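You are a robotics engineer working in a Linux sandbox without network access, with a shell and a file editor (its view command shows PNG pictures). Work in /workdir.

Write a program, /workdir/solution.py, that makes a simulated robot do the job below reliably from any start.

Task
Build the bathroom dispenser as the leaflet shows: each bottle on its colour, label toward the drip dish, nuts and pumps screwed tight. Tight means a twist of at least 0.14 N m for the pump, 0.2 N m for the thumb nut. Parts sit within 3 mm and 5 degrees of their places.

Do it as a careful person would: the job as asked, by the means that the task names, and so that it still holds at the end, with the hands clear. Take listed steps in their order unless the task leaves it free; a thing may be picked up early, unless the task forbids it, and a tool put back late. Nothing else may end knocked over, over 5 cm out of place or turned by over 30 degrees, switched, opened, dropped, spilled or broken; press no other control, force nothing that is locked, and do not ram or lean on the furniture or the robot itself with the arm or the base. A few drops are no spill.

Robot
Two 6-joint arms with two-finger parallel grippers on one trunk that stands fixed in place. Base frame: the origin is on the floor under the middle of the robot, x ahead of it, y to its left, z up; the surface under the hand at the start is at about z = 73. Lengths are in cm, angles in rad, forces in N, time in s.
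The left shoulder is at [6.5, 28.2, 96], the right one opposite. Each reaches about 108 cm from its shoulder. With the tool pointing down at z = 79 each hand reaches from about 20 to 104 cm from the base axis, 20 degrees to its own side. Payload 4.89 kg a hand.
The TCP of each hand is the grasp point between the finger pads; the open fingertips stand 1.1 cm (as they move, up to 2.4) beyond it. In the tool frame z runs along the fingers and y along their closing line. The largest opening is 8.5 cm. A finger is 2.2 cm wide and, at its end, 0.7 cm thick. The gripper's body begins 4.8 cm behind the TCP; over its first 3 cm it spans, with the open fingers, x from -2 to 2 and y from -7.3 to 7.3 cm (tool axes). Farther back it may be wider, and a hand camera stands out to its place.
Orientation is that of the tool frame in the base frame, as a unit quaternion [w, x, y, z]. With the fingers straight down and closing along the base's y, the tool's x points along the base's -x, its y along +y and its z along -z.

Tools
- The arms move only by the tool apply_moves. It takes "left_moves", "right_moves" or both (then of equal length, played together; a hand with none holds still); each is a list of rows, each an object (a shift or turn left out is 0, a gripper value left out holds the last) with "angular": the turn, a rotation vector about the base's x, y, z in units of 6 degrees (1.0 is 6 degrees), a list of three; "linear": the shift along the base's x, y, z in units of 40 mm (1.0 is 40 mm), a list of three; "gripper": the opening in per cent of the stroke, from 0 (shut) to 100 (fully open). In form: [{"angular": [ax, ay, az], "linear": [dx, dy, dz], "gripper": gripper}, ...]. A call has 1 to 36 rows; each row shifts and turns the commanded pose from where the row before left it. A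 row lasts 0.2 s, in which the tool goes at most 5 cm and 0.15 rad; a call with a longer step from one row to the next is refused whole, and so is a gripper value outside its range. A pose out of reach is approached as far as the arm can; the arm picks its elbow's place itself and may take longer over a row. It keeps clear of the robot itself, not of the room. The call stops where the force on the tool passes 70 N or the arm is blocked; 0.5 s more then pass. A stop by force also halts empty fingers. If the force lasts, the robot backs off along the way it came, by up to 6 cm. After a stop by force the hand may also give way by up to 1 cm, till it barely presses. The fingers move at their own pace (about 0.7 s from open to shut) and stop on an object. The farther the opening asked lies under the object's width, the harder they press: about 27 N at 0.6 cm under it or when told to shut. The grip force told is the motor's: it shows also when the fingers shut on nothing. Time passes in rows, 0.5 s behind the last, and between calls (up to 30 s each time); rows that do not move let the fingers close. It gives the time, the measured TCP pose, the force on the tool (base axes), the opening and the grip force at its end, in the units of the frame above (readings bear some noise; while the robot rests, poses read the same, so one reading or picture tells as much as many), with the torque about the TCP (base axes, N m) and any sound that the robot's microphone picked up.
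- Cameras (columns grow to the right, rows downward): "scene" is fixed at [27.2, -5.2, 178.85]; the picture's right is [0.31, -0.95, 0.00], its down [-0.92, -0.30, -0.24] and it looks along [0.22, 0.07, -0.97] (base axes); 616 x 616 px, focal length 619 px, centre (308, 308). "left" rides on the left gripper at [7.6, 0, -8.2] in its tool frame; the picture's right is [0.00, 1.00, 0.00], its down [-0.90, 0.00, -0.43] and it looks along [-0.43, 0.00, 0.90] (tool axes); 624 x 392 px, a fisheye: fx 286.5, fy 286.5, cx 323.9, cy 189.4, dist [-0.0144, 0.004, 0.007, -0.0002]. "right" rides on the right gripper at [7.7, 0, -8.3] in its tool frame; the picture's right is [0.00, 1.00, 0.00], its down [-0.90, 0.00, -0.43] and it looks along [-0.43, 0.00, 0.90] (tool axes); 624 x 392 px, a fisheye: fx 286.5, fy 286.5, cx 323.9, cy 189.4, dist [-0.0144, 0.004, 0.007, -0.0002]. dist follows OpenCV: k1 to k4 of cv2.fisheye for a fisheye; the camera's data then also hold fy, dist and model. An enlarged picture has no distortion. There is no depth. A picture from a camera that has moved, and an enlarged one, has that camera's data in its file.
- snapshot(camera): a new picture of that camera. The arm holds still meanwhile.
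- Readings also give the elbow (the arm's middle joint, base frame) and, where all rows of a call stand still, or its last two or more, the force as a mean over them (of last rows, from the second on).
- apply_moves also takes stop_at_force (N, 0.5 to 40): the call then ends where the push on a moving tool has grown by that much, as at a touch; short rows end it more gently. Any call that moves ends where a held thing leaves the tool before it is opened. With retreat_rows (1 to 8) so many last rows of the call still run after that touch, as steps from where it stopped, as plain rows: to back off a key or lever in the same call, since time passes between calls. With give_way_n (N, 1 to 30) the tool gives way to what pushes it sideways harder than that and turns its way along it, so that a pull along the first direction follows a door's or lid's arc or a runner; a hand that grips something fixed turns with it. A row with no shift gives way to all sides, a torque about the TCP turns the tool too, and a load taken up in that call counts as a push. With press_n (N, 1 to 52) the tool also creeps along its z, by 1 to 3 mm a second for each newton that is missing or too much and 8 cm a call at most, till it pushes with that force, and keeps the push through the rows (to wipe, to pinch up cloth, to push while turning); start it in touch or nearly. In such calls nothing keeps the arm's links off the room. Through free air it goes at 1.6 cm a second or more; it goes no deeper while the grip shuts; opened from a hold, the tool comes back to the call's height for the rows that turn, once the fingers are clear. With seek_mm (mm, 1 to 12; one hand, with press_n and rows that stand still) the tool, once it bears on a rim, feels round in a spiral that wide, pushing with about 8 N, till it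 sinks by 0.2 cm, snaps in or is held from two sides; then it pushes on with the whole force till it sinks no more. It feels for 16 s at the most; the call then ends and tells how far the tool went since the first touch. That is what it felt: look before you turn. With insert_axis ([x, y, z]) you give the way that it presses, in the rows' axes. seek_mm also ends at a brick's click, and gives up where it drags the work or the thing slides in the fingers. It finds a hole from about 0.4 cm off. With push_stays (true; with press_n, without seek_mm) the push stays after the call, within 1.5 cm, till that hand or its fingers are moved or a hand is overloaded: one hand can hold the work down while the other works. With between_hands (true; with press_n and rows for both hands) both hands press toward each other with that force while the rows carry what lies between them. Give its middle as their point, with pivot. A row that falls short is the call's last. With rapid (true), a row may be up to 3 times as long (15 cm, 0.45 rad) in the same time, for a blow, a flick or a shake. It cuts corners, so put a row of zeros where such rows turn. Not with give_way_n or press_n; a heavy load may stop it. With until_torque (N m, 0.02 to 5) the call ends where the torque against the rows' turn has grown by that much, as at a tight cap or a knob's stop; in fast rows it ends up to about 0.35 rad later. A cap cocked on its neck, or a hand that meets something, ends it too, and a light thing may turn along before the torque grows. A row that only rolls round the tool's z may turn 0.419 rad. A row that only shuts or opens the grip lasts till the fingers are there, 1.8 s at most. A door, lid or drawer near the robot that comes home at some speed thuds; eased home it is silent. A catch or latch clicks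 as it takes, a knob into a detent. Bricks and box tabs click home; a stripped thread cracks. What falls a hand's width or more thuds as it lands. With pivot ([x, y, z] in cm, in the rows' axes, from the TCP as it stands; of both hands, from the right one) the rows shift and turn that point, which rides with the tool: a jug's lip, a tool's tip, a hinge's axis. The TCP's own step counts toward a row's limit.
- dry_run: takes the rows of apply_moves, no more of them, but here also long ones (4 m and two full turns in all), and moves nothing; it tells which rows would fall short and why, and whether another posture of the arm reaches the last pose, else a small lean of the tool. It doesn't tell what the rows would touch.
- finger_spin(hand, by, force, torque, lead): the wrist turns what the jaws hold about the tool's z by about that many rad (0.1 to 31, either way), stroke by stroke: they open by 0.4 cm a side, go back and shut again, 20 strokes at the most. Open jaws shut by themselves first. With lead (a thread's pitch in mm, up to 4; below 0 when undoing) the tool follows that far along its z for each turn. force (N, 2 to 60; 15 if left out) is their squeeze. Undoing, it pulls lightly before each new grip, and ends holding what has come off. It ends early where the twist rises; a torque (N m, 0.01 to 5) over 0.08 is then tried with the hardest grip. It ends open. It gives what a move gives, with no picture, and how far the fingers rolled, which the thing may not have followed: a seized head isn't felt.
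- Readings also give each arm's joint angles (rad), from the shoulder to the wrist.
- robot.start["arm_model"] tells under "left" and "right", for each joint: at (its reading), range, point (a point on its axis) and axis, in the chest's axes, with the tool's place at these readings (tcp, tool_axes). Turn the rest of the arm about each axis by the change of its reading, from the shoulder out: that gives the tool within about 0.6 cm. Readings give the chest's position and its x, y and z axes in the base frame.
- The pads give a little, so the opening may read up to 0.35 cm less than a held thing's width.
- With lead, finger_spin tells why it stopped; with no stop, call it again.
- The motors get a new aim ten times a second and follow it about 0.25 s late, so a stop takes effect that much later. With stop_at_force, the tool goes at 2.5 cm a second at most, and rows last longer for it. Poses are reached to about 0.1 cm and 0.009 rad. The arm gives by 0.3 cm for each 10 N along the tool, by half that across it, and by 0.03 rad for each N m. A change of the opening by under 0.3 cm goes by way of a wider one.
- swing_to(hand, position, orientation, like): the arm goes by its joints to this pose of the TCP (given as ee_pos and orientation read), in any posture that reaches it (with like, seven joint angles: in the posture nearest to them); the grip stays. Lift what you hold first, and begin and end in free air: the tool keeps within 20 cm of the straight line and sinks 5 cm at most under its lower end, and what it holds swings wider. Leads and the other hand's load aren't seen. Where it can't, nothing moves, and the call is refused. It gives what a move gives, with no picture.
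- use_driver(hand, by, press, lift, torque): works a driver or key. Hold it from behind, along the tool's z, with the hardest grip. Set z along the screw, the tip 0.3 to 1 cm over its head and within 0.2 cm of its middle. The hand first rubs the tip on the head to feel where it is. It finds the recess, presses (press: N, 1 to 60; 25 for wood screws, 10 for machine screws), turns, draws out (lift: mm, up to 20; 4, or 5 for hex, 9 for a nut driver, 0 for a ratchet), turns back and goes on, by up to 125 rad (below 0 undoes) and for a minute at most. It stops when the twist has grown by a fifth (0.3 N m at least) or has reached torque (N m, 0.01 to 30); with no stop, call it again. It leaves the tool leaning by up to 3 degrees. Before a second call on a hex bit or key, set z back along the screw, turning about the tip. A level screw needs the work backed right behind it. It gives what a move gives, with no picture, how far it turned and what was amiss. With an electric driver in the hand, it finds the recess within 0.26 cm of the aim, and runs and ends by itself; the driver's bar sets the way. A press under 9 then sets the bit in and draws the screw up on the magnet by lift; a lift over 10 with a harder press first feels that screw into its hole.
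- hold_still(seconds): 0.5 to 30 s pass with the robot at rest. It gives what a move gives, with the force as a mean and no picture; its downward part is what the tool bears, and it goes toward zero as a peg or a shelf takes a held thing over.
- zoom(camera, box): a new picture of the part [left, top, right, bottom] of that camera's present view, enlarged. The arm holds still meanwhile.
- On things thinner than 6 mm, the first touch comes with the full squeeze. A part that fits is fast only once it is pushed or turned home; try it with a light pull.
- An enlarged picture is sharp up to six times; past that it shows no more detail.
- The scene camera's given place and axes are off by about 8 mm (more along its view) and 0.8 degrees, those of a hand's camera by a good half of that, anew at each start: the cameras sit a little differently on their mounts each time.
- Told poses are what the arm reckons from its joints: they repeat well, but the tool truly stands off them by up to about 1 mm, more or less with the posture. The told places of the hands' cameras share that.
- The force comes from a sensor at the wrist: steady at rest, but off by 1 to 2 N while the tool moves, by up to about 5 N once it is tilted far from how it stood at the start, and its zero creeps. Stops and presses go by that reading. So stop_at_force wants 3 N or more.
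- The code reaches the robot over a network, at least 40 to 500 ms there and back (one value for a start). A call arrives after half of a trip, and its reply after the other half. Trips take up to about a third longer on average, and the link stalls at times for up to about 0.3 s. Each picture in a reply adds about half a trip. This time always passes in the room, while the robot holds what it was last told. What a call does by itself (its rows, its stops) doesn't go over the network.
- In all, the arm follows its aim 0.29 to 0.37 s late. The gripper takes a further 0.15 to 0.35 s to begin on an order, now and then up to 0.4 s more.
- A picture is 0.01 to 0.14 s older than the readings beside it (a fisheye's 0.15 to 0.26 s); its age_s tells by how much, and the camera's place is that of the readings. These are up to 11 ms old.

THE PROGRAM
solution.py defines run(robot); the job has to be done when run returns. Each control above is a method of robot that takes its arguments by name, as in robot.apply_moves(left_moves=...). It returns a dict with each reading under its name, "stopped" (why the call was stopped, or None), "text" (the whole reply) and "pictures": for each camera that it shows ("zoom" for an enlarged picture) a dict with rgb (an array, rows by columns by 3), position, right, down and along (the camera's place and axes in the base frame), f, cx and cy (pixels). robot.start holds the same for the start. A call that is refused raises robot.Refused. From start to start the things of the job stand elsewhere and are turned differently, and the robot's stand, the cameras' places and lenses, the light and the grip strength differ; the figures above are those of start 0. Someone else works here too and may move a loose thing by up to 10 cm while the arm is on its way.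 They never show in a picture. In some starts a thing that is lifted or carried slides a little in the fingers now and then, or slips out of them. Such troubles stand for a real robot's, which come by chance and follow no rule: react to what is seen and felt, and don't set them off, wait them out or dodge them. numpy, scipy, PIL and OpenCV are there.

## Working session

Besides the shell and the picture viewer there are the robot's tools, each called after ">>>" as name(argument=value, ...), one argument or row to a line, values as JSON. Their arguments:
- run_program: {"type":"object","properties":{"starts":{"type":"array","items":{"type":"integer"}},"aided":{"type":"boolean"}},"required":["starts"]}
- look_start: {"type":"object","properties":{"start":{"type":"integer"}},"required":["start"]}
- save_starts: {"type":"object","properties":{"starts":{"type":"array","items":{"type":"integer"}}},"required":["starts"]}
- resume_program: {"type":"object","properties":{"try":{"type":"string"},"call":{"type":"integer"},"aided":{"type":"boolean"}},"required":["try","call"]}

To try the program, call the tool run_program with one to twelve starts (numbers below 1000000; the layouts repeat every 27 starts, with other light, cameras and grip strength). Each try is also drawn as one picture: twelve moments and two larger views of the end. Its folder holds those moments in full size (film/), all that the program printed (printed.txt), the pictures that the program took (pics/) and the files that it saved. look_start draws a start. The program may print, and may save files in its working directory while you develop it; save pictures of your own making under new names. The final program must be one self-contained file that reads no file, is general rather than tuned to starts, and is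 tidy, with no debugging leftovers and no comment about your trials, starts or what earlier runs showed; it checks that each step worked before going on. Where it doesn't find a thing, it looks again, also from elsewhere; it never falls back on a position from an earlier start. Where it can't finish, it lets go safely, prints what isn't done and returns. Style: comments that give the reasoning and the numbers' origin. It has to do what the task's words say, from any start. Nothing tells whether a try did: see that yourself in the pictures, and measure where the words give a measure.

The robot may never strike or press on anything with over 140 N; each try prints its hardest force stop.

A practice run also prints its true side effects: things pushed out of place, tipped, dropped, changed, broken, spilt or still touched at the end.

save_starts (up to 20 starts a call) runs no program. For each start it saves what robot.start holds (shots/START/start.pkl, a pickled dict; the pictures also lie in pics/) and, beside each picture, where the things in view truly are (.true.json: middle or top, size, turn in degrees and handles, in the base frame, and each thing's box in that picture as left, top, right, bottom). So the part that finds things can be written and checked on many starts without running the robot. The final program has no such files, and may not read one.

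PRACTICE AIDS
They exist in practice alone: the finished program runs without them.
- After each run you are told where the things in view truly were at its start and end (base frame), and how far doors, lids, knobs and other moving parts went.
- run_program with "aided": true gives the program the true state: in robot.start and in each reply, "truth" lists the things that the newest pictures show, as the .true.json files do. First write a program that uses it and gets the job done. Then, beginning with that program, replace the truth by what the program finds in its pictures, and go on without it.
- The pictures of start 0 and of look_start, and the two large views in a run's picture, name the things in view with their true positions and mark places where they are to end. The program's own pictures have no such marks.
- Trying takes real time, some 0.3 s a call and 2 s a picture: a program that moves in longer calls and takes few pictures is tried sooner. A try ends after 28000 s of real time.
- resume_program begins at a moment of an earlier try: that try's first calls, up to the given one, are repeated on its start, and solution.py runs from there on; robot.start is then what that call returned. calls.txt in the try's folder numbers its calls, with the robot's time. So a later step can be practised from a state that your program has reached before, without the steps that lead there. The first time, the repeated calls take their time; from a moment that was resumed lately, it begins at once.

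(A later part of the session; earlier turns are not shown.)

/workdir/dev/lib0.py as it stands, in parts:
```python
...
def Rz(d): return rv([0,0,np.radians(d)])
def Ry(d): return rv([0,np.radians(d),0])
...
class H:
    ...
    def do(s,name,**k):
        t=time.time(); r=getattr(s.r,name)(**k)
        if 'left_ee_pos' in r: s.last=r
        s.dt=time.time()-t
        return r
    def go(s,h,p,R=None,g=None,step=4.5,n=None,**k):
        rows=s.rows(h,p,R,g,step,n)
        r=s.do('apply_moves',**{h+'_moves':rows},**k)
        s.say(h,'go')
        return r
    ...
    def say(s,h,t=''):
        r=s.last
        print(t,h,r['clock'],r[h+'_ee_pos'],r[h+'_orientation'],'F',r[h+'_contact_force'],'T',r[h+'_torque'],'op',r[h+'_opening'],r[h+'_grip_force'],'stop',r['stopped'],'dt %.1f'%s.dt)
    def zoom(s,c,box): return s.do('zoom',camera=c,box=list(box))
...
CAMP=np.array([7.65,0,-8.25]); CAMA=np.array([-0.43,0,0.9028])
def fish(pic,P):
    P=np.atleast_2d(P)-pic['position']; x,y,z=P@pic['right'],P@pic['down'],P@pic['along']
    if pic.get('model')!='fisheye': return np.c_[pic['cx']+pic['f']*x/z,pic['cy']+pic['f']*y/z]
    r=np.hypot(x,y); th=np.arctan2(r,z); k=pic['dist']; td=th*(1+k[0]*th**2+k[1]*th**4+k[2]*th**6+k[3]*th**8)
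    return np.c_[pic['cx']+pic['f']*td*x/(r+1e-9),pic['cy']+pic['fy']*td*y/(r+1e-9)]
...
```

View /workdir/dev/v.png

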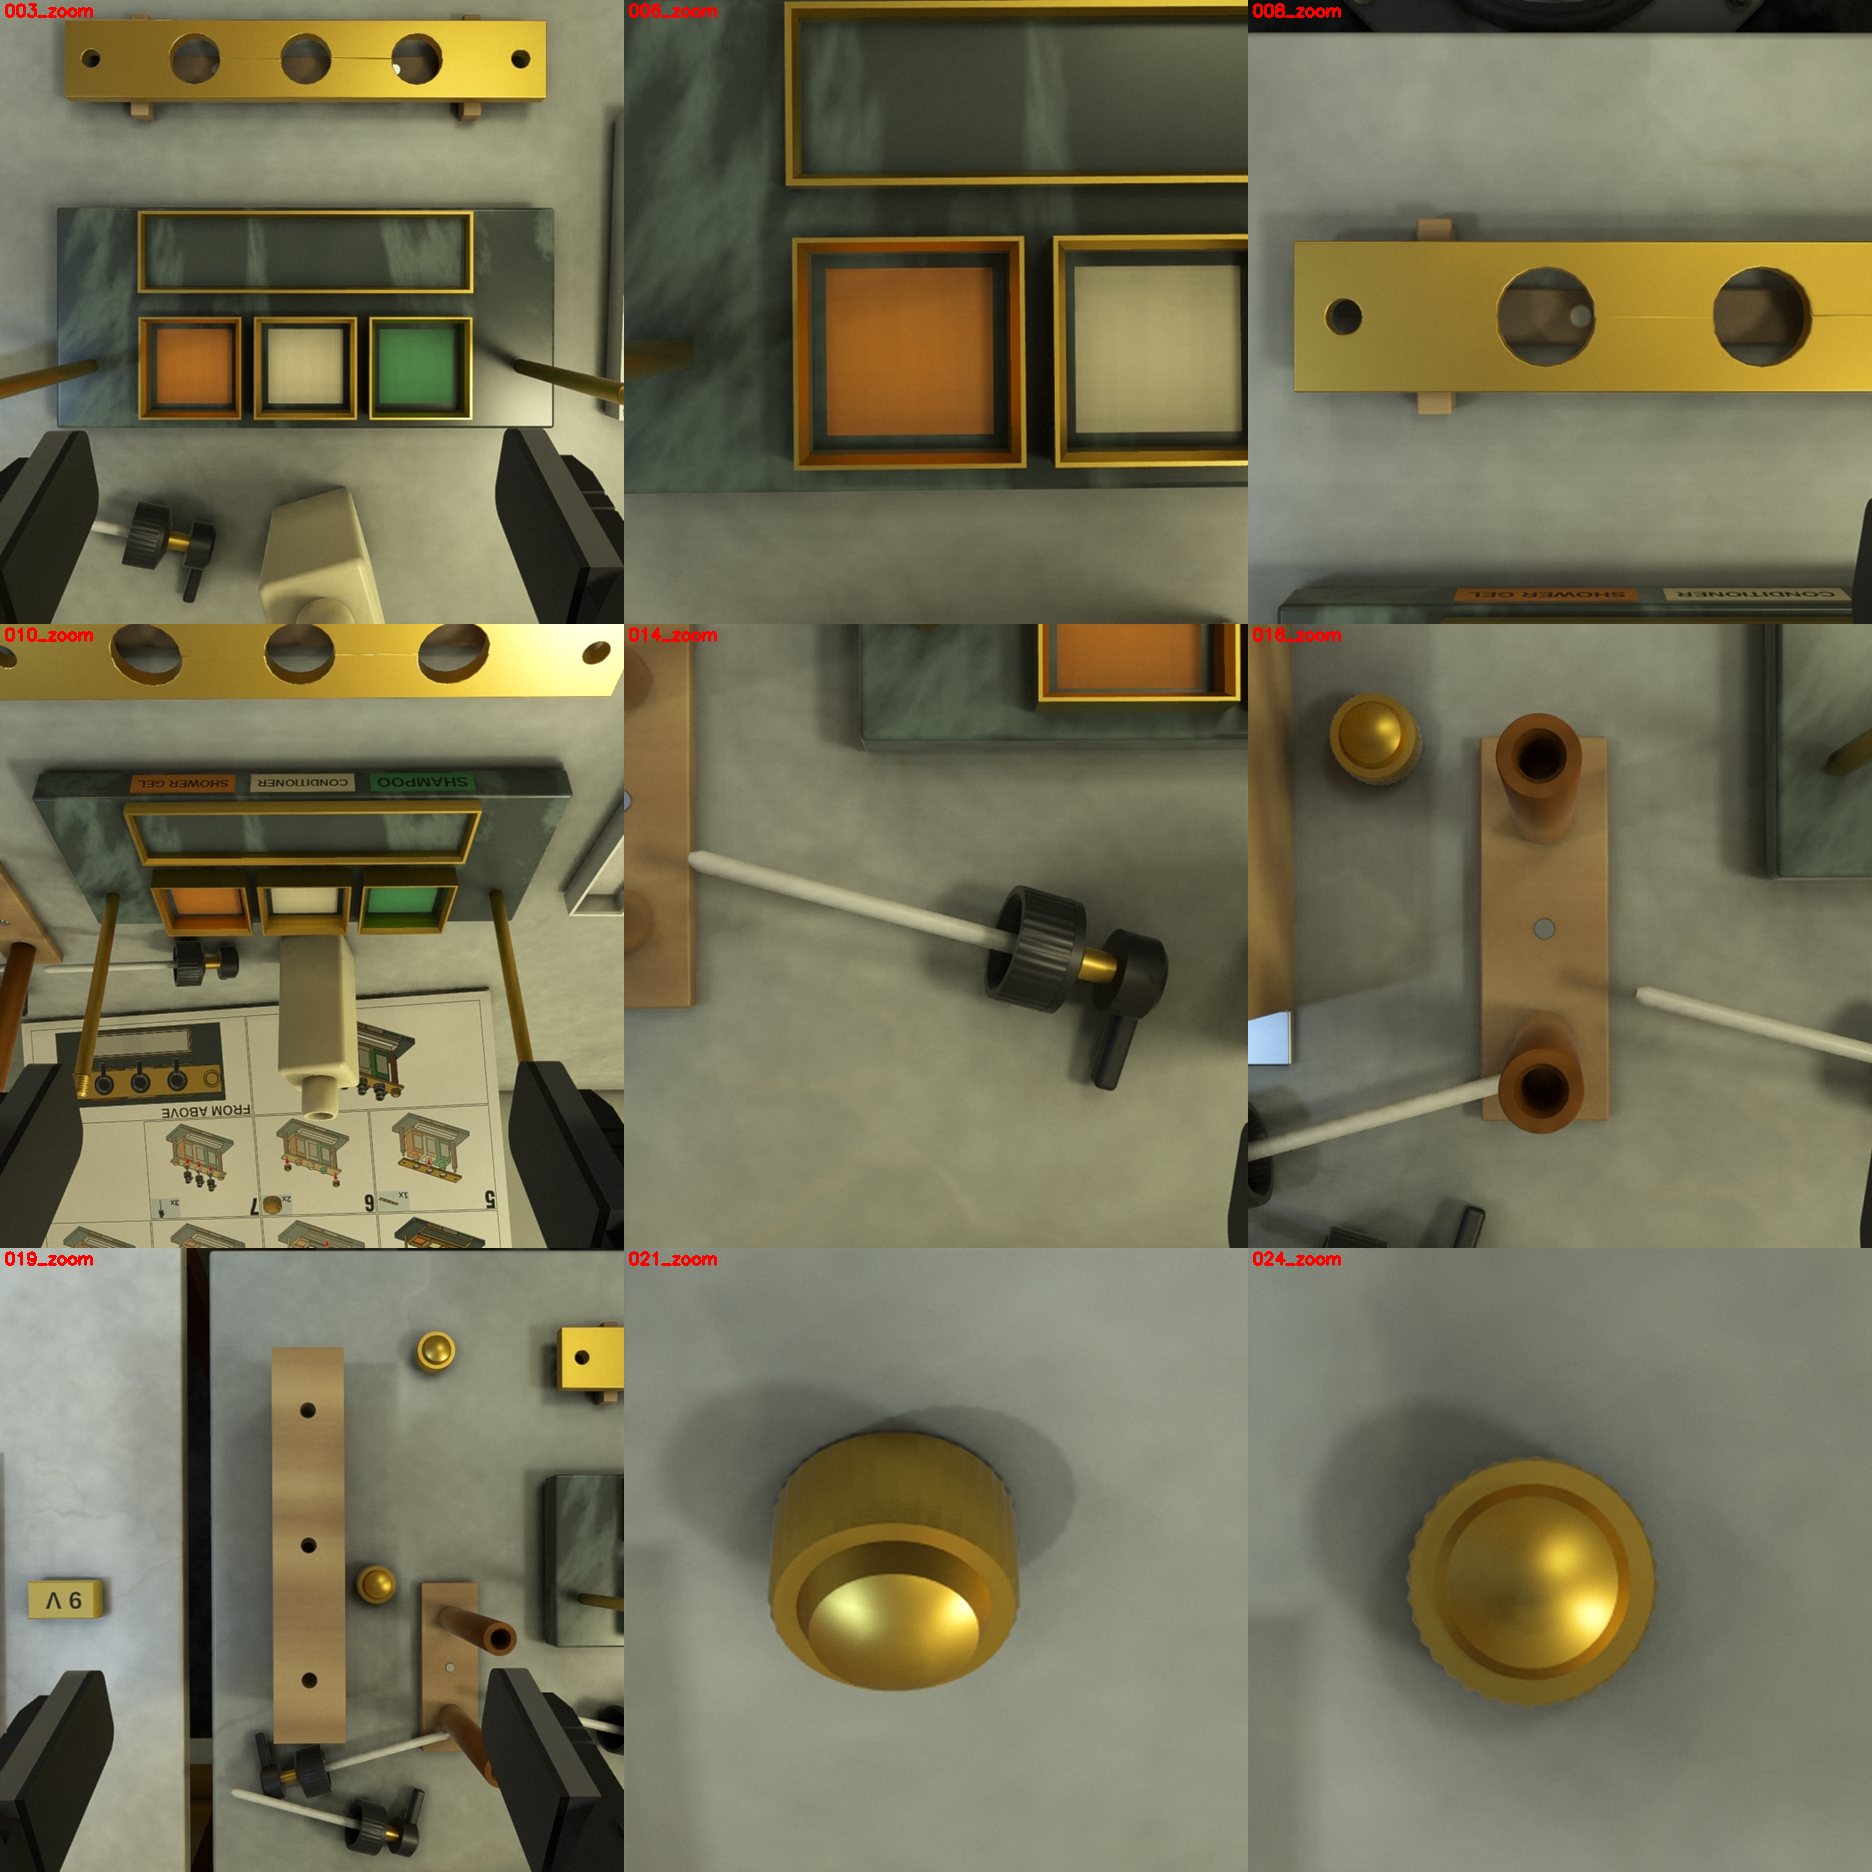

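View /workdir/dev/v2.png

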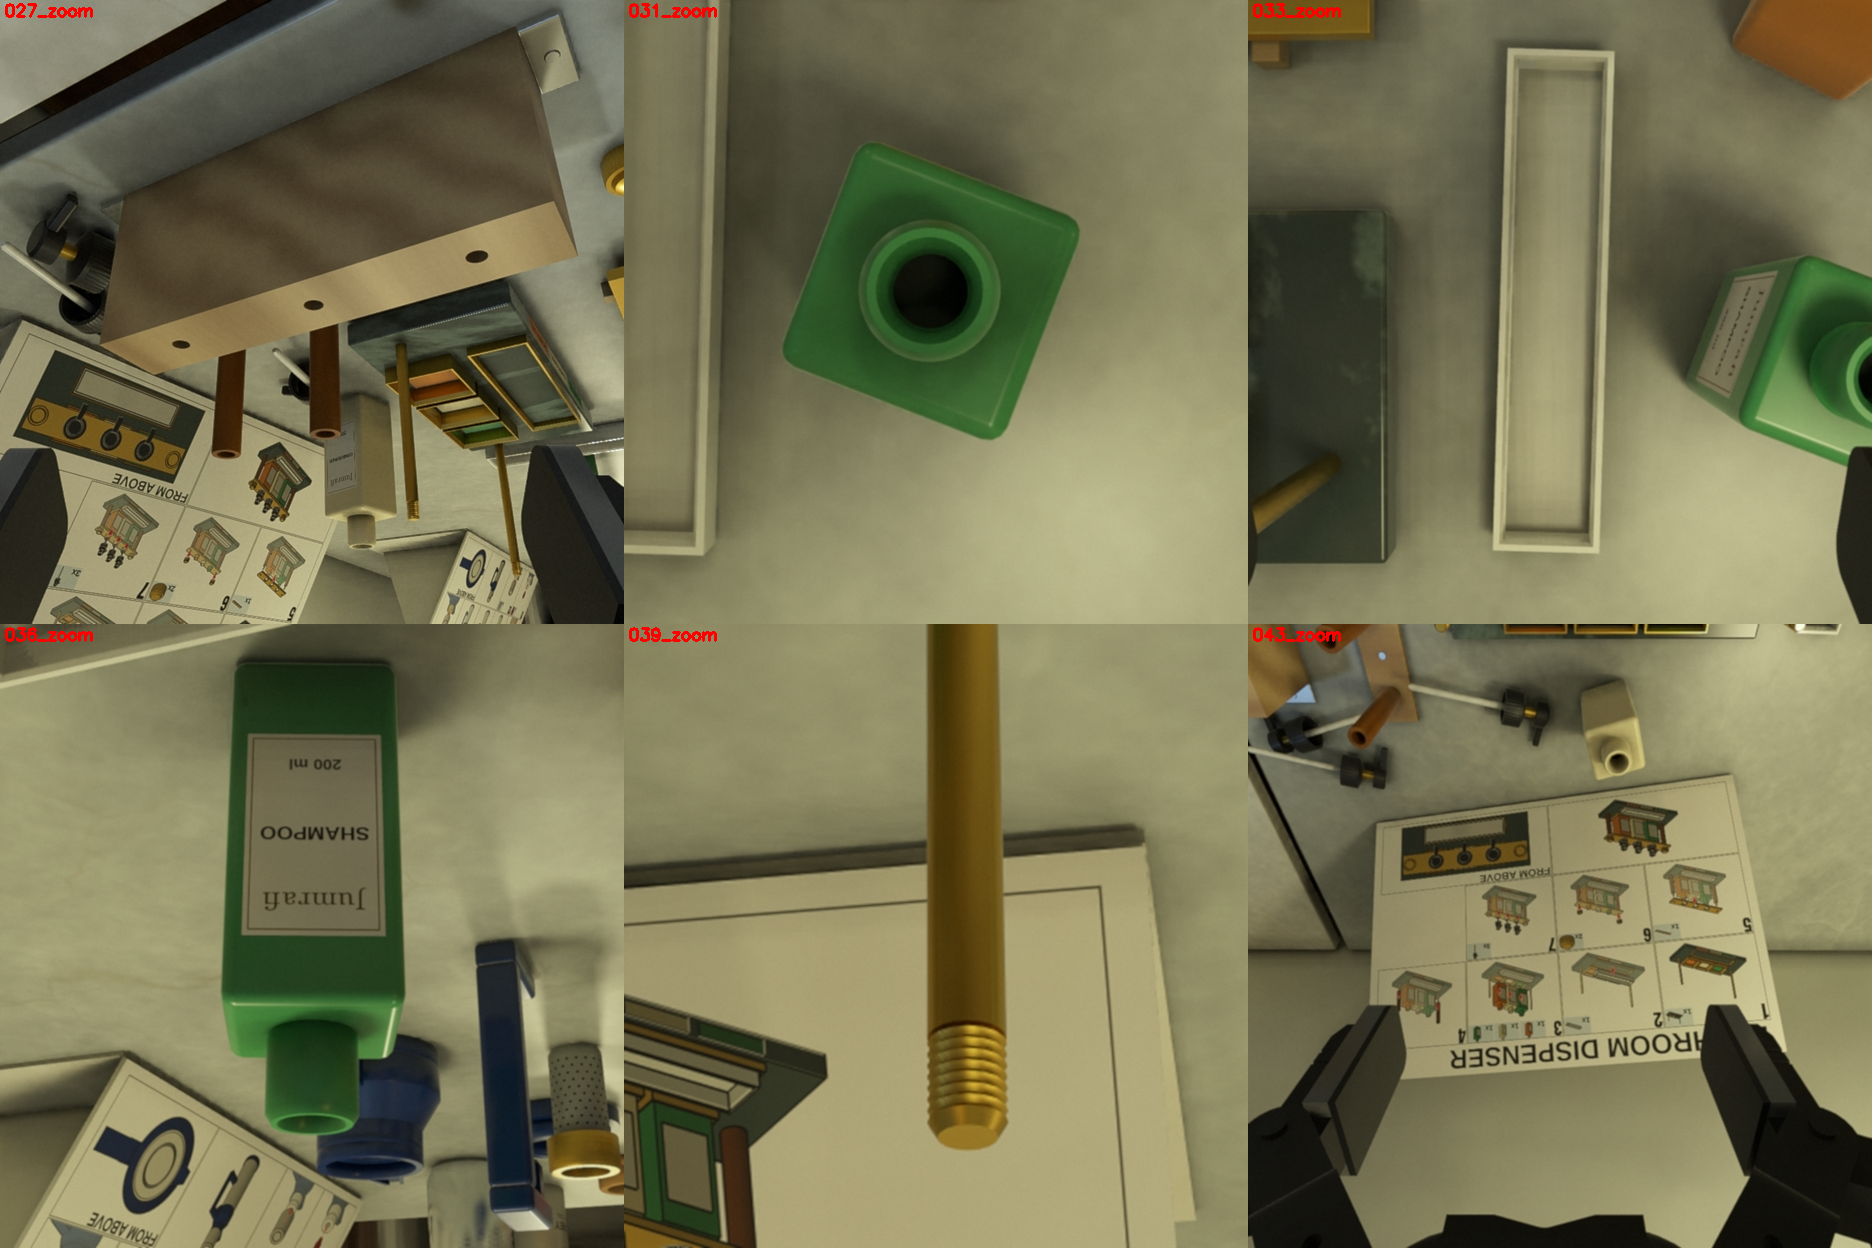

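```bash
cd /workdir; mkdir -p src; cat > src/a_geometry.py <<'E'
import itertools

import cv2
import numpy as np
from scipy.spatial.transform import Rotation

# ----------------------------------------------------------------------------
# Geometry. Lengths are in cm, angles in degrees unless said otherwise, and a
# pose is a 4 x 4 matrix.
# ----------------------------------------------------------------------------
EX, EY, EZ = np.eye(3)
DOWN = np.diag([-1.0, 1.0, -1.0])  # fingers down, camera on the robot's side


def unit(v):
    v = np.asarray(v, float)
    return v / (np.linalg.norm(v, axis=-1, keepdims=True) + 1e-12)


def turn(axis, degrees):
    return Rotation.from_rotvec(np.radians(degrees) * unit(axis)).as_matrix()


def rotvec(R):
    return Rotation.from_matrix(R).as_rotvec()


def angle_between(a, b):
    return np.degrees(np.arccos(np.clip(unit(a) @ unit(b), -1, 1)))


def wrap(degrees, period=360.0):
    return (degrees + period / 2) % period - period / 2


def pose(p=(0, 0, 0), R=np.eye(3)):
    T = np.eye(4)
    T[:3, :3], T[:3, 3] = R, p
    return T


def upright(x, y, z, yaw=0.0):
    return pose((x, y, z), turn(EZ, yaw))


def inverse(T):
    return pose(-T[:3, :3].T @ T[:3, 3], T[:3, :3].T)


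def shifted(T, d):
    return pose(T[:3, 3] + d, T[:3, :3])


def raised(T, height):
    return shifted(T, height * EZ)


def nudged(T, twist):
    """T turned about its own origin by twist[:3] (rad) and shifted by twist[3:]."""
    return pose(T[:3, 3] + twist[3:], Rotation.from_rotvec(twist[:3]).as_matrix() @ T[:3, :3])


def between(A, B, share):
    step = np.r_[rotvec(B[:3, :3] @ A[:3, :3].T), B[:3, 3] - A[:3, 3]]
    return nudged(A, share * step)


def gap(A, B):
    """Distance and angle between two poses."""
    return (np.linalg.norm(A[:3, 3] - B[:3, 3]),
            np.degrees(np.linalg.norm(rotvec(A[:3, :3] @ B[:3, :3].T))))


def carry(T, points):
    return np.asarray(points, float) @ T[:3, :3].T + T[:3, 3]


def heading(v):
    return np.degrees(np.arctan2(v[1], v[0]))


def yaw_of(T):
    return heading(T[:3, 0])


def tilt_of(T):
    return angle_between(T[:3, 2], EZ)


def frame(z, x):
    """The rotation with this z axis whose x axis is nearest to x."""
    z = unit(z)
    x = unit(x - (x @ z) * z)
    return np.column_stack([x, np.cross(z, x), z])


def grid(*axes):
    return np.array(list(itertools.product(*axes)), float)


def span(half, step):
    n = int(np.ceil(half / step - 1e-9))
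    return np.linspace(-half, half, 2 * n + 1)


class Solid:
    """A box, or a cylinder along its own z, given by its pose and half sizes."""

    def __init__(self, T, half, is_round=False):
        self.T, self.half, self.is_round = T, np.asarray(half, float), is_round

    def at(self, T):
        return Solid(T @ self.T, self.half, self.is_round)

    def local(self, points):
        return (points - self.T[:3, 3]) @ self.T[:3, :3]

    def distance(self, points):
        q = np.abs(self.local(points))
        if self.is_round:
            q = np.stack([np.hypot(q[..., 0], q[..., 1]), q[..., 2]], -1) - self.half[1:]
        else:
            q = q - self.half
        return np.linalg.norm(np.maximum(q, 0), axis=-1) + np.minimum(q.max(-1), 0)

    def hides(self, eye, points, grow):
        """Which sight lines from the eye to the points pass through the solid."""
        half = np.maximum(self.half + grow, 1e-3)
        o = self.local(eye)
        d = self.local(points) - o
        d[np.abs(d) < 1e-9] = 1e-9
        a, b = (-half - o) / d, (half - o) / d
        enter, leave = np.minimum(a, b).max(1), np.maximum(a, b).min(1)
        if self.is_round:
            dd = (d[:, :2] ** 2).sum(1)
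            middle = -(d[:, :2] @ o[:2]) / dd
            square = middle ** 2 - (o[:2] @ o[:2] - half[0] ** 2) / dd
            root = np.where(square > 0, np.sqrt(np.abs(square)), -1e9)
            enter, leave = np.maximum(enter, middle - root), np.minimum(leave, middle + root)
        return np.maximum(enter, 0) < np.minimum(leave, 1)

    def skin(self, step):
        """Points on the surface, at most `step` apart."""
        ax = [np.linspace(-h, h, int(np.ceil(2 * h / step)) + 1) for h in self.half]
        if self.is_round:
            r = self.half[0]
            a = np.linspace(0, 2 * np.pi, max(8, int(2 * np.pi * r / step) + 1), endpoint=False)
            points = [(r * np.cos(t), r * np.sin(t), z) for t in a for z in ax[2]]
            points += [q for q in grid(ax[0], ax[1], ax[2][[0, -1]]) if np.hypot(*q[:2]) < r]
        else:
            points = grid(*ax)
            points = points[(np.abs(points) > self.half - 1e-6).any(1)]
        return carry(self.T, points)


def box(x, y, z):
    """A box from its ranges along the three axes."""
    low, high = np.sort([x, y, z]).T
    return Solid(pose((low + high) / 2), (high - low) / 2)


def cylinder(radius, z, x=0.0, y=0.0):
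    return Solid(pose((x, y, (z[0] + z[1]) / 2)), (radius, radius, abs(z[1] - z[0]) / 2), True)


def rod(p, q, radius):
    p, q = np.asarray(p, float), np.asarray(q, float)
    R = frame(q - p, np.array([0.53, 0.71, 0.46]))  # any x axis that is not along the rod
    return Solid(pose((p + q) / 2, R), (radius, radius, np.linalg.norm(q - p) / 2), True)


# An edge is a row of samples (point, tangent, radius). With a radius, the point lies on the axis
# of a rounded edge or a rod, and the picture shows the outline at that distance to one side.
def line(p, q, radius=0.0, step=0.25):
    p, q = np.asarray(p, float), np.asarray(q, float)
    n = max(2, int(np.linalg.norm(q - p) / step))
    points = p + np.outer((np.arange(n) + 0.5) / n, q - p)
    sides = (radius, -radius) if radius else (0.0,)
    return np.vstack([np.c_[points, np.tile(unit(q - p), (n, 1)), np.full(n, r)] for r in sides])


def rectangle(hx, hy, z, x=0.0, y=0.0, radius=0.0, step=0.25):
    c = [np.array([x + i * hx, y + j * hy, z]) for i, j in ((1, 1), (-1, 1), (-1, -1), (1, -1))]
    return np.vstack([line(c[i - 1], c[i], radius, step) for i in range(4)])


def circle(radius, z, x=0.0, y=0.0, step=0.15):
    a = np.linspace(0, 2 * np.pi, max(16, int(2 * np.pi * radius / step)), endpoint=False)
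    c, s, o = np.cos(a), np.sin(a), np.zeros(len(a))
    return np.c_[x + radius * c, y + radius * s, z + o, -s, c, o, o]


class Shape:
    """A part's model: solids, which hide and collide, and the edges that pictures show."""

    def __init__(self, solids, edges):
        self.solids, self.edges = solids, np.vstack(edges)

    def at(self, T):
        return [s.at(T) for s in self.solids]

    def skin(self, step):
        return np.vstack([s.skin(step) for s in self.solids])
E
cat > src/c_fit.py <<'E'


# ----------------------------------------------------------------------------
# Pictures, and fitting a model's edges to them
# ----------------------------------------------------------------------------
class View:
    """One enlarged (hence undistorted) picture of a hand camera."""

    def __init__(self, picture, mount, tool=None, opening=None):
        self.rgb = np.ascontiguousarray(picture["rgb"])
        # On a log scale an edge is as strong in shade as in full light; the offset keeps
        # the grain of black areas down.
        self.tone = cv2.GaussianBlur(np.log(self.rgb.astype(np.float32) + 25), (0, 0), 1.0)
        self.f, self.centre = picture["f"], np.array([picture["cx"], picture["cy"]])
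        self.told = pose(picture["position"], frame(np.array(picture["along"], float),
                                                    np.array(picture["right"], float)))
        self.mount = mount  # the camera's error, shared by all its views and refined in place
        self.hand = [] if tool is None else [s.at(tool) for s in gripper_solids(opening)[:-2]]

    @property
    def T(self):
        return self.told @ self.mount

    @property
    def eye(self):
        return self.T[:3, 3]

    def project(self, points):
        T = self.T
        X = (points - T[:3, 3]) @ T[:3, :3]
        depth = np.maximum(X[..., 2], 1e-3)
        return self.centre + self.f * X[..., :2] / depth[..., None], depth

    def ray(self, uv):
        d = np.r_[(np.asarray(uv) - self.centre) / self.f, 1.0]
        return unit(self.T[:3, :3] @ d)

    def sees(self, points, solids=(), border=3):
        uv, depth = self.project(points)
        seen = (depth > 2) & (uv > border).all(1) & (uv < np.array(self.rgb.shape[1::-1]) - border).all(1)
        # Other things count as a little larger, since they are known less well.
        for solid in (*self.hand, *solids):
            if seen.any():
                seen[seen] = ~solid.hides(self.eye, points[seen], 0.12)
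        return seen

    def read(self, image, uv):
        uv = np.asarray(uv, np.float32)
        flat = uv.reshape(-1, 2)
        flat = np.pad(flat, ((0, -len(flat) % 1024), (0, 0))).reshape(-1, 1024, 2)
        out = cv2.remap(image, flat, None, cv2.INTER_LINEAR, borderMode=cv2.BORDER_REPLICATE)
        return out.reshape(-1, *image.shape[2:])[:uv.size // 2].reshape(uv.shape[:-1] + image.shape[2:])


def outline(shape, T, view, others=()):
    """The points and tangents of the shape's edges that this view should show."""
    P, tangent = carry(T, shape.edges[:, :3]), shape.edges[:, 3:6] @ T[:3, :3].T
    P = P + shape.edges[:, 6:] * unit(np.cross(tangent, P - view.eye))
    seen = view.sees(P, others) & (np.abs((unit(P - view.eye) * tangent).sum(1)) < 0.97)
    for solid in shape.at(T):
        seen[seen] = ~solid.hides(view.eye, P[seen], -0.02)
    return P[seen], tangent[seen]


class Scan:
    """Edge strength along short lines across a model's outline in one view.

    Sample i moves along its line by slope[i] . dP pixels when its point moves by dP, so any
    small change of pose can be rated by looking up these lines alone.
    """

    def __init__(self, shape, T, view, reach, others=()):
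        self.view = view
        self.P, tangent = outline(shape, T, view, others)
        self.count = len(self.P)
        if not self.count:
            return
        uv, depth = view.project(self.P)
        along = unit(view.project(self.P + 0.01 * tangent)[0] - uv)
        across = np.c_[-along[:, 1], along[:, 0]]
        self.slope = np.stack([((view.project(self.P + 0.01 * e)[0] - uv) * across).sum(1) / 0.01
                               for e in np.eye(3)], 1)
        self.scale = view.f / np.median(depth)  # pixels per cm
        self.half = int(reach * self.scale) + 4
        steps = np.arange(-self.half - 1, self.half + 2)
        lines = uv[:, None] + steps[None, :, None] * across[:, None]
        tone = sum(view.read(view.tone, lines + k * along[:, None]) for k in (-2.5, 0, 2.5)) / 3
        slope = np.linalg.norm(tone[:, 2:] - tone[:, :-2], axis=2) / 2
        # Grain gives slopes of about 0.005 per pixel, the faintest true edges about 0.02.
        self.strength = slope ** 2 / (slope ** 2 + 0.02 ** 2)
        left, mid, right = slope[:, :-2], slope[:, 1:-1], slope[:, 2:]
        is_peak = (mid > left) & (mid >= right) & (mid > 0.008)
        vertex = (left - right) / (2 * np.minimum(left - 2 * mid + right, -1e-9))
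        self.peaks = np.where(is_peak, steps[2:-2] + vertex, 1e4)
        self.weights = np.where(is_peak, self.strength[:, 1:-1], 0)

    def jacobian(self, origin):
        return np.c_[np.cross(self.P - origin, self.slope), self.slope]

    def rate(self, shifts, blur):
        """The summed edge strength for each row of pixel shifts, with a tolerance of `blur` cm."""
        sigma = max(blur * self.scale, 1.0)
        table = np.pad(self.weights, ((0, 0), (1, 1)))
        soft = table.copy()
        for k in range(1, int(2 * sigma) + 1):
            w = np.exp(-0.5 * (k / sigma) ** 2)
            soft[:, k:] = np.maximum(soft[:, k:], w * table[:, :-k])
            soft[:, :-k] = np.maximum(soft[:, :-k], w * table[:, k:])
        index = np.clip(np.rint(shifts).astype(int) + self.half, 0, 2 * self.half)
        return soft[np.arange(self.count), index].sum(-1)

    def match(self, shift, blur):
        """For each sample the offset of its likeliest edge, and the trust in it."""
        sigma = max(blur * self.scale, 0.8)
        trust = self.weights * np.exp(-0.5 * ((self.peaks - shift[:, None]) / sigma) ** 2)
        rows, best = np.arange(self.count), trust.argmax(1)
        return np.where(trust[rows, best] > 1e-6, self.peaks[rows, best], shift), trust[rows, best]


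def scan_all(shape, T, views, reach, others=()):
    scans = [Scan(shape, T, v, reach, others) for v in views]
    return [s for s in scans if s.count >= 8]


def settle(scans, jacobians, spread, start, blurs):
    """Least squares on the edges, with ever less tolerance, under a prior of this spread."""
    x = np.array(start, float)
    for blur in blurs:
        for _ in range(3):
            A, b = np.diag(1 / spread ** 2), np.zeros(len(x))
            for scan, J in zip(scans, jacobians):
                offset, trust = scan.match(J @ x, blur)
                # Neighbouring samples share their errors, so each counts as 2 px or 1 mm off.
                w = trust / (4 + (0.1 * scan.scale) ** 2)
                A += (J * w[:, None]).T @ J
                b += J.T @ (w * offset)
            x = np.linalg.solve(A, b)
    return x


def support(scans, blur=0.05):
    """The share of the expected outline that the pictures bear out."""
    trust = [s.match(np.zeros(s.count), blur)[1] for s in scans]
    return np.concatenate(trust).mean() if trust else 0.0


def fit(shape, T, views, spread, search=None, others=(), axes=np.eye(3)):
    """Refine a pose on the views' edges; return it with its support.

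    `spread` is how far it may be off: three turns (degrees) and three shifts along `axes`.
    `search` has the same form and gives the ranges that are first tried out in steps.
    """
    to_rad = np.r_[np.full(3, np.pi / 180), np.ones(3)]
    spread = np.maximum(np.asarray(spread, float) * to_rad, 1e-6)
    basis = np.kron(np.eye(2), axes)
    size = np.linalg.norm(shape.edges[:, :3], axis=1).mean()
    lever = np.r_[np.full(3, size), np.ones(3)]
    if search is not None:
        ranges = np.asarray(search, float) * to_rad * lever
        step = 0.08
        while np.prod(2 * np.ceil(ranges / step) + 1) > 12000:
            step *= 1.15
        tries = grid(*[span(r, step) for r in ranges]) / lever
        scans = scan_all(shape, T, views, np.linalg.norm(ranges) + 0.2, others)
        if not scans:
            return T, 0.0
        score = sum(s.rate(tries.astype(np.float32) @ (s.jacobian(T[:3, 3]) @ basis).T.astype(np.float32), 0.6 * step)
                    for s in scans)
        T = nudged(T, basis @ tries[score.argmax()])
    for blurs in ((0.12, 0.07), (0.05, 0.03)):
        scans = scan_all(shape, T, views, 0.45, others)
        if not scans:
            return T, 0.0
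        T = nudged(T, basis @ settle(scans, [s.jacobian(T[:3, 3]) @ basis for s in scans],
                                     spread, np.zeros(6), blurs))
    return T, support(scan_all(shape, T, views, 0.2, others))
E
cat > dev/dv.py <<'E'
import json,glob,os,sys,cv2,numpy as np
def load(*parts):
    g={}
    for p in parts: exec(compile(open(glob.glob(f'/workdir/src/{p}*.py')[0]).read(),p,'exec'),g)
    return g
def pic(path):
    d=json.load(open(path[:-4]+'.json')); d['rgb']=cv2.imread(path)[:,:,::-1].copy(); return d
def draw(G,view,items,sc=1,others=(),box=None):
    m=view.rgb[:,:,::-1].copy()
    if sc!=1: m=cv2.resize(m,None,fx=sc,fy=sc,interpolation=cv2.INTER_CUBIC)
    for sh,T in items:
        P,_=G['outline'](sh,T,view,others)
        if len(P):
            for u in view.project(P)[0]:
                u=(u+.5)*sc-.5
                cv2.circle(m,(int(round(u[0]*8)),int(round(u[1]*8))),6,(255,0,255),-1,cv2.LINE_AA,3)
    return m
def tile(ims,cols,out='/workdir/dev/v.png',sc=1):
    H=max(m.shape[0] for m in ims); W=max(m.shape[1] for m in ims)
    rows=(len(ims)+cols-1)//cols
    o=np.zeros((rows*H,cols*W,3),np.uint8)
    for i,m in enumerate(ims): o[i//cols*H:i//cols*H+m.shape[0],i%cols*W:i%cols*W+m.shape[1]]=m
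    if sc!=1: o=cv2.resize(o,None,fx=sc,fy=sc,interpolation=cv2.INTER_AREA)
    cv2.imwrite(out,o)
E
cat > dev/e3.py <<'E'
def run(robot):
    h=H(robot)
    h.go('left',[55,50,110],DOWN)
    def L(*a):
        T,dist,yaw,elev,half=a
        R=Rz(yaw)@Ry(elev-64.53)@DOWN
        p=np.array(T)-dist*(R@CAMA)-R@CAMP
        h.go('right',p,R); h.do('hold_still',seconds=0.6)
        c=h.r.start['pictures']['right']; w=c['f']*np.arctan(half/dist)
        h.zoom('right',[c['cx']-w,c['cy']-w,c['cx']+w,c['cy']+w])
    for yaw,el,d in [(0,90,36),(0,55,40),(60,60,40),(110,70,38),(150,70,38),(60,90,36),(-50,60,40),(-100,70,40),(-50,90,45),(0,30,45)]:
        L([56,6,77],d,yaw,el,16)
    h.go('right',[50,0,110],DOWN)
    L([58.6,0,75],28,0,65,5)
    L([58.6,0,75],30,60,55,5)
    L([52.5,0,75],28,0,65,5)
    L([58.6,-5.6,86],22,0,45,3)
    L([58.6,-5.6,86],22,70,45,3)
    L([58.6,-5.6,86],22,70,90,3)
    L([68.4,6.9,82],28,70,40,8)
    L([68.4,6.9,84],22,70,90,4)
    L([68.4,6.9,84],22,0,50,4)
    L([67.9,-5.8,75],30,70,90,8)
    L([67.9,-5.8,75],32,10,55,8)
    L([67.9,-5.8,75],36,70,50,8)
    L([63.5,-14.5,80],32,70,50,8)
    L([63.5,-14.5,80],32,0,60,8)
    L([56,-25,79],40,70,60,16)
    L([56,-25,79],40,0,55,16)
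    L([41.3,-15.5,74],24,0,50,3)
    L([41.3,-15.5,74],24,70,60,3)
    L([42,6,74],36,20,45,15)
    h.go('right',[50,0,115],DOWN)
    L([87.9,1.9,86.3],48,0,55,30)
    L([87.9,1.9,86.3],52,55,45,30)
E
cat dev/lib0.py dev/e3.py | sed 's/^        print(t,h/        if r["stopped"]: print(t,h/' > solution.py
```

```text
(no output)
```

>>> run_program(
  starts=[0],
)

```text
start 0: the program ran to its end; ended at 117 s after 96 calls; force stops 0; side effects: none; picture: runs/006_start0/film.png
truly, at the start (base frame, cm): shampoo bottle middle [54.9, 32.6, 79.4], turned -21.0 degrees; conditioner bottle middle [68.4, 6.9, 79.4], turned 16.0 degrees; shower gel bottle middle [43.1, 34.4, 79.4], turned -117.0 degrees; teak sleeve middle [60.0, -14.5, 79.0], turned 90.0 degrees; teak sleeve middle [66.9, -14.5, 79.0], turned 90.0 degrees; drip dish middle [53.1, 25.1, 73.9], turned 178.0 degrees; lock bar middle [42.0, 6.0, 74.6], turned -90.0 degrees; thumb nut middle [41.3, -15.5, 74.0], turned -67.0 degrees; thumb nut middle [57.6, -19.7, 74.0], turned 17.0 degrees; pump middle [68.8, -21.5, 74.4], turned 16.0 degrees; pump middle [72.5, -23.2, 75.1], turned 113.0 degrees; pump middle [67.9, -5.8, 75.1], turned -148.0 degrees; flask handle middle [53.5, 53.8, 78.8], turned -90.0 degrees; block battery middle [58.5, -41.5, 73.9], turned -90.0 degrees; fuse middle [67.5, -41.5, 74.1], turned -90.0 degrees; dispenser base middle [56.0, 6.0, 80.2], turned -90.0 degrees
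truly, at the end (base frame, cm): shampoo bottle middle [54.9, 32.6, 79.4], turned -21.0 degrees; conditioner bottle middle [68.4, 6.9, 79.4], turned 16.0 degrees; shower gel bottle middle [43.1, 34.4, 79.4], turned -117.0 degrees; teak sleeve middle [60.0, -14.5, 79.0], turned 90.0 degrees; teak sleeve middle [66.9, -14.5, 79.0], turned 90.0 degrees; drip dish middle [53.1, 25.1, 73.9], turned 178.0 degrees; lock bar middle [42.0, 6.0, 74.6], turned -90.0 degrees; thumb nut middle [41.3, -15.5, 74.0], turned -67.0 degrees; thumb nut middle [57.6, -19.7, 74.0], turned 17.0 degrees; pump middle [68.8, -21.5, 74.4], turned 16.0 degrees; pump middle [72.5, -23.2, 75.1], turned 113.0 degrees; pump middle [67.9, -5.8, 75.1], turned -148.0 degrees; flask handle middle [53.5, 53.8, 78.8], turned -90.0 degrees; steel lid middle [43.0, 54.5, 75.3], turned -90.0 degrees; tea strainer middle [52.5, 67.5, 76.4], turned -90.0 degrees; spout collar middle [63.5, 64.1, 76.2], turned -90.0 degrees
```

```bash
cd /workdir; cat > dev/dims.py <<'E'
import sys; sys.path.insert(0,'/workdir/dev')
from dv import *
G=load('a_','c_'); globals().update({k:v for k,v in G.items() if not k.startswith('__')})
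mount=np.eye(4); mount[2,3]=-1.15; mount[0,3]=0.45
files=sorted(glob.glob('runs/006_start0/pics/*zoom.png'))
V=[View(pic(f),mount) for f in files]
def base(d):
    E=[rectangle(d['hx'],d['hy'],d['h'],step=.4)]
    S=[box((-6,6),(-13.5,13.5),(0,d['h']))]
    def fr(x,y,ox,oy,w,z):
        E.append(rectangle(ox,oy,z,x,y));E.append(rectangle(ox-w,oy-w,z,x,y))
        for s in (-1,1):
            S.append(box((x+s*ox,x+s*(ox-w)),(y-oy,y+oy),(d['h'],z))); S.append(box((x-ox,x+ox),(y+s*oy,y+s*(oy-w)),(d['h'],z)))
    for k in (-1,0,1):
        fr(d['px'],k*d['pitch'],d['po'],d['po'],d['pw'],d['pz']); E.append(rectangle(d['c'],d['c'],d['h'],d['px'],k*d['pitch']))
    fr(d['dx'],0,d['dox'],d['doy'],d['dw'],d['dz'])
    for s in (-1,1):
        E.append(line((d['qx'],s*d['qy'],2),(d['qx'],s*d['qy'],13),d['qr'])); S.append(cylinder(d['qr'],(1,d['qz']),d['qx'],s*d['qy']))
        E.append(circle(d['tr'],d['qz'],d['qx'],s*d['qy']))
    return Shape(S,E)
D=dict(hx=5.97,hy=13.47,h=1.8,px=2.6,pitch=6,po=2.66,pw=.16,pz=3.0,c=2,dx=-3.5,dox=2.15,doy=8.85,dw=.16,dz=2.5,qx=2.6,qy=11.6,qr=.35,qz=14.4,tr=.25)
def dimfit(fn,D,T,views,fixed=(),cal=False,spread=(1e-4,1e-4,.02,.2,.2,1e-4),others=(),iters=((.2,.12),(.1,.06),(.05,.03))):
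    D=dict(D); keys=[k for k in D if k not in fixed]
    for blurs in iters:
        sh=fn(D); scans=[];Js=[]
        dE=[]
        for k in keys:
            e=fn({**D,k:D[k]+1e-5}).edges
            if len(e)!=len(sh.edges): e=2*sh.edges-fn({**D,k:D[k]-1e-5}).edges
            dE.append(e)
        for v in views:
            s=Scan(sh,T,v,0.7,others)
            if s.count<8: continue
            def pts(e):
                P,t=carry(T,e[:,:3]),e[:,3:6]@T[:3,:3].T
                return P+e[:,6:]*unit(np.cross(t,P-v.eye))
            P0=pts(sh.edges); idx=np.argmin(((s.P[:,None]-P0[None])**2).sum(2),1)
            Jd=np.stack([((pts(e)-P0)[idx]/1e-5*s.slope).sum(1) for e in dE],1) if keys else np.zeros((s.count,0))
            Jm=-s.jacobian(v.eye)@np.kron(np.eye(2),v.T[:3,:3])
            scans.append(s);Js.append(np.c_[s.jacobian(T[:3,3]),Jm,Jd])
        sp=np.r_[spread,np.array([.02]*3+[1]*3)*(1 if cal else 1e-5),[.3]*len(keys)]
        x=settle(scans,Js,sp,np.zeros(len(sp)),blurs)
        T=nudged(T,x[:6]); mount[:]=mount@nudged(np.eye(4),x[6:12])
        for k,dx in zip(keys,x[12:]): D[k]+=dx
    print({k:round(float(v),3) for k,v in D.items()},'\n T',T[:3,3].round(3),np.degrees(rotvec(T[:3,:3])).round(2),'sup',[round(float(support([s])),2) for s in scan_all(fn(D),T,views,.2,others)])
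    return D,T
if __name__=='__main__':
    T=upright(56,6,73)
    for v in V[:10]:
        Tv,s=fit(base(D),T,[v],(.3,.3,1,1,1,1),(0,0,1,1,1,1)); print(Tv[:3,3].round(2),round(s,2))
    D,T=dimfit(base,D,T,V[:10],fixed=list(D),cal=True,spread=(.01,.01,.02,.5,.5,.5),iters=((.4,.3),(.3,.2),(.2,.12),(.1,.06)))
    D,T=dimfit(base,D,T,V[:16],fixed=('hy','qz'),cal=True,spread=(.01,.01,.02,.5,.5,.5))
    D,T=dimfit(base,D,T,V[:16],fixed=('hy','qz'),cal=True,spread=(.01,.01,.02,.5,.5,.5))
    print(mount[:3,3],np.degrees(rotvec(mount[:3,:3]))); np.save('dev/mount0.npy',mount)
    for v in V[:16]:
        Tv,s=fit(base(D),T,[v],(.001,.001,1,1,1,.001)); print(Tv[:3,3].round(2),round(yaw_of(Tv),2),round(s,2))
    tile([draw(G,V[i],[(base(D),T)]) for i in (0,2,10,11,13,14)],3)
E
python3 dev/dims.py
```

```text
[56.21  5.89 73.36] 0.77
[56.21  5.85 73.44] 0.73
[56.08  6.02 73.59] 0.72
[55.93  6.17 73.5 ] 0.81
[55.75  6.1  73.44] 0.67
[56.13  6.16 73.39] 0.78
[55.99  5.78 73.63] 0.7
[55.87  5.68 73.48] 0.81
[56.06  5.65 73.37] 0.8
[56.11  5.83 73.55] 0.66
{'hx': 5.97, 'hy': 13.47, 'h': 1.8, 'px': 2.6, 'pitch': 6.0, 'po': 2.66, 'pw': 0.16, 'pz': 3.0, 'c': 2.0, 'dx': -3.5, 'dox': 2.15, 'doy': 8.85, 'dw': 0.16, 'dz': 2.5, 'qx': 2.6, 'qy': 11.6, 'qr': 0.35, 'qz': 14.4, 'tr': 0.25} 
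 T [55.95   5.924 73.3  ] [ 0.04 -0.15 -0.1 ] sup [0.76, 0.72, 0.7, 0.79, 0.68, 0.76, 0.68, 0.76, 0.79, 0.64]Traceback (most recent call last):
  File "/workdir/dev/dims.py", line 52, in <module>
    D,T=dimfit(base,D,T,V[:16],fixed=('hy','qz'),cal=True,spread=(.01,.01,.02,.5,.5,.5))
        ~~~~~~^^^^^^^^^^^^^^^^^^^^^^^^^^^^^^^^^^^^^^^^^^^^^^^^^^^^^^^^^^^^^^^^^^^^^^^^^^
  File "/workdir/dev/dims.py", line 29, in dimfit
    if len(e)!=len(sh.edges): e=2*sh.edges-fn({**D,k:D[k]-1e-5}).edges
                                ~~~~~~~~~~^~~~~~~~~~~~~~~~~~~~~~~~~~~~
ValueError: operands could not be broadcast together with shapes (1420,7) (1426,7) 
```

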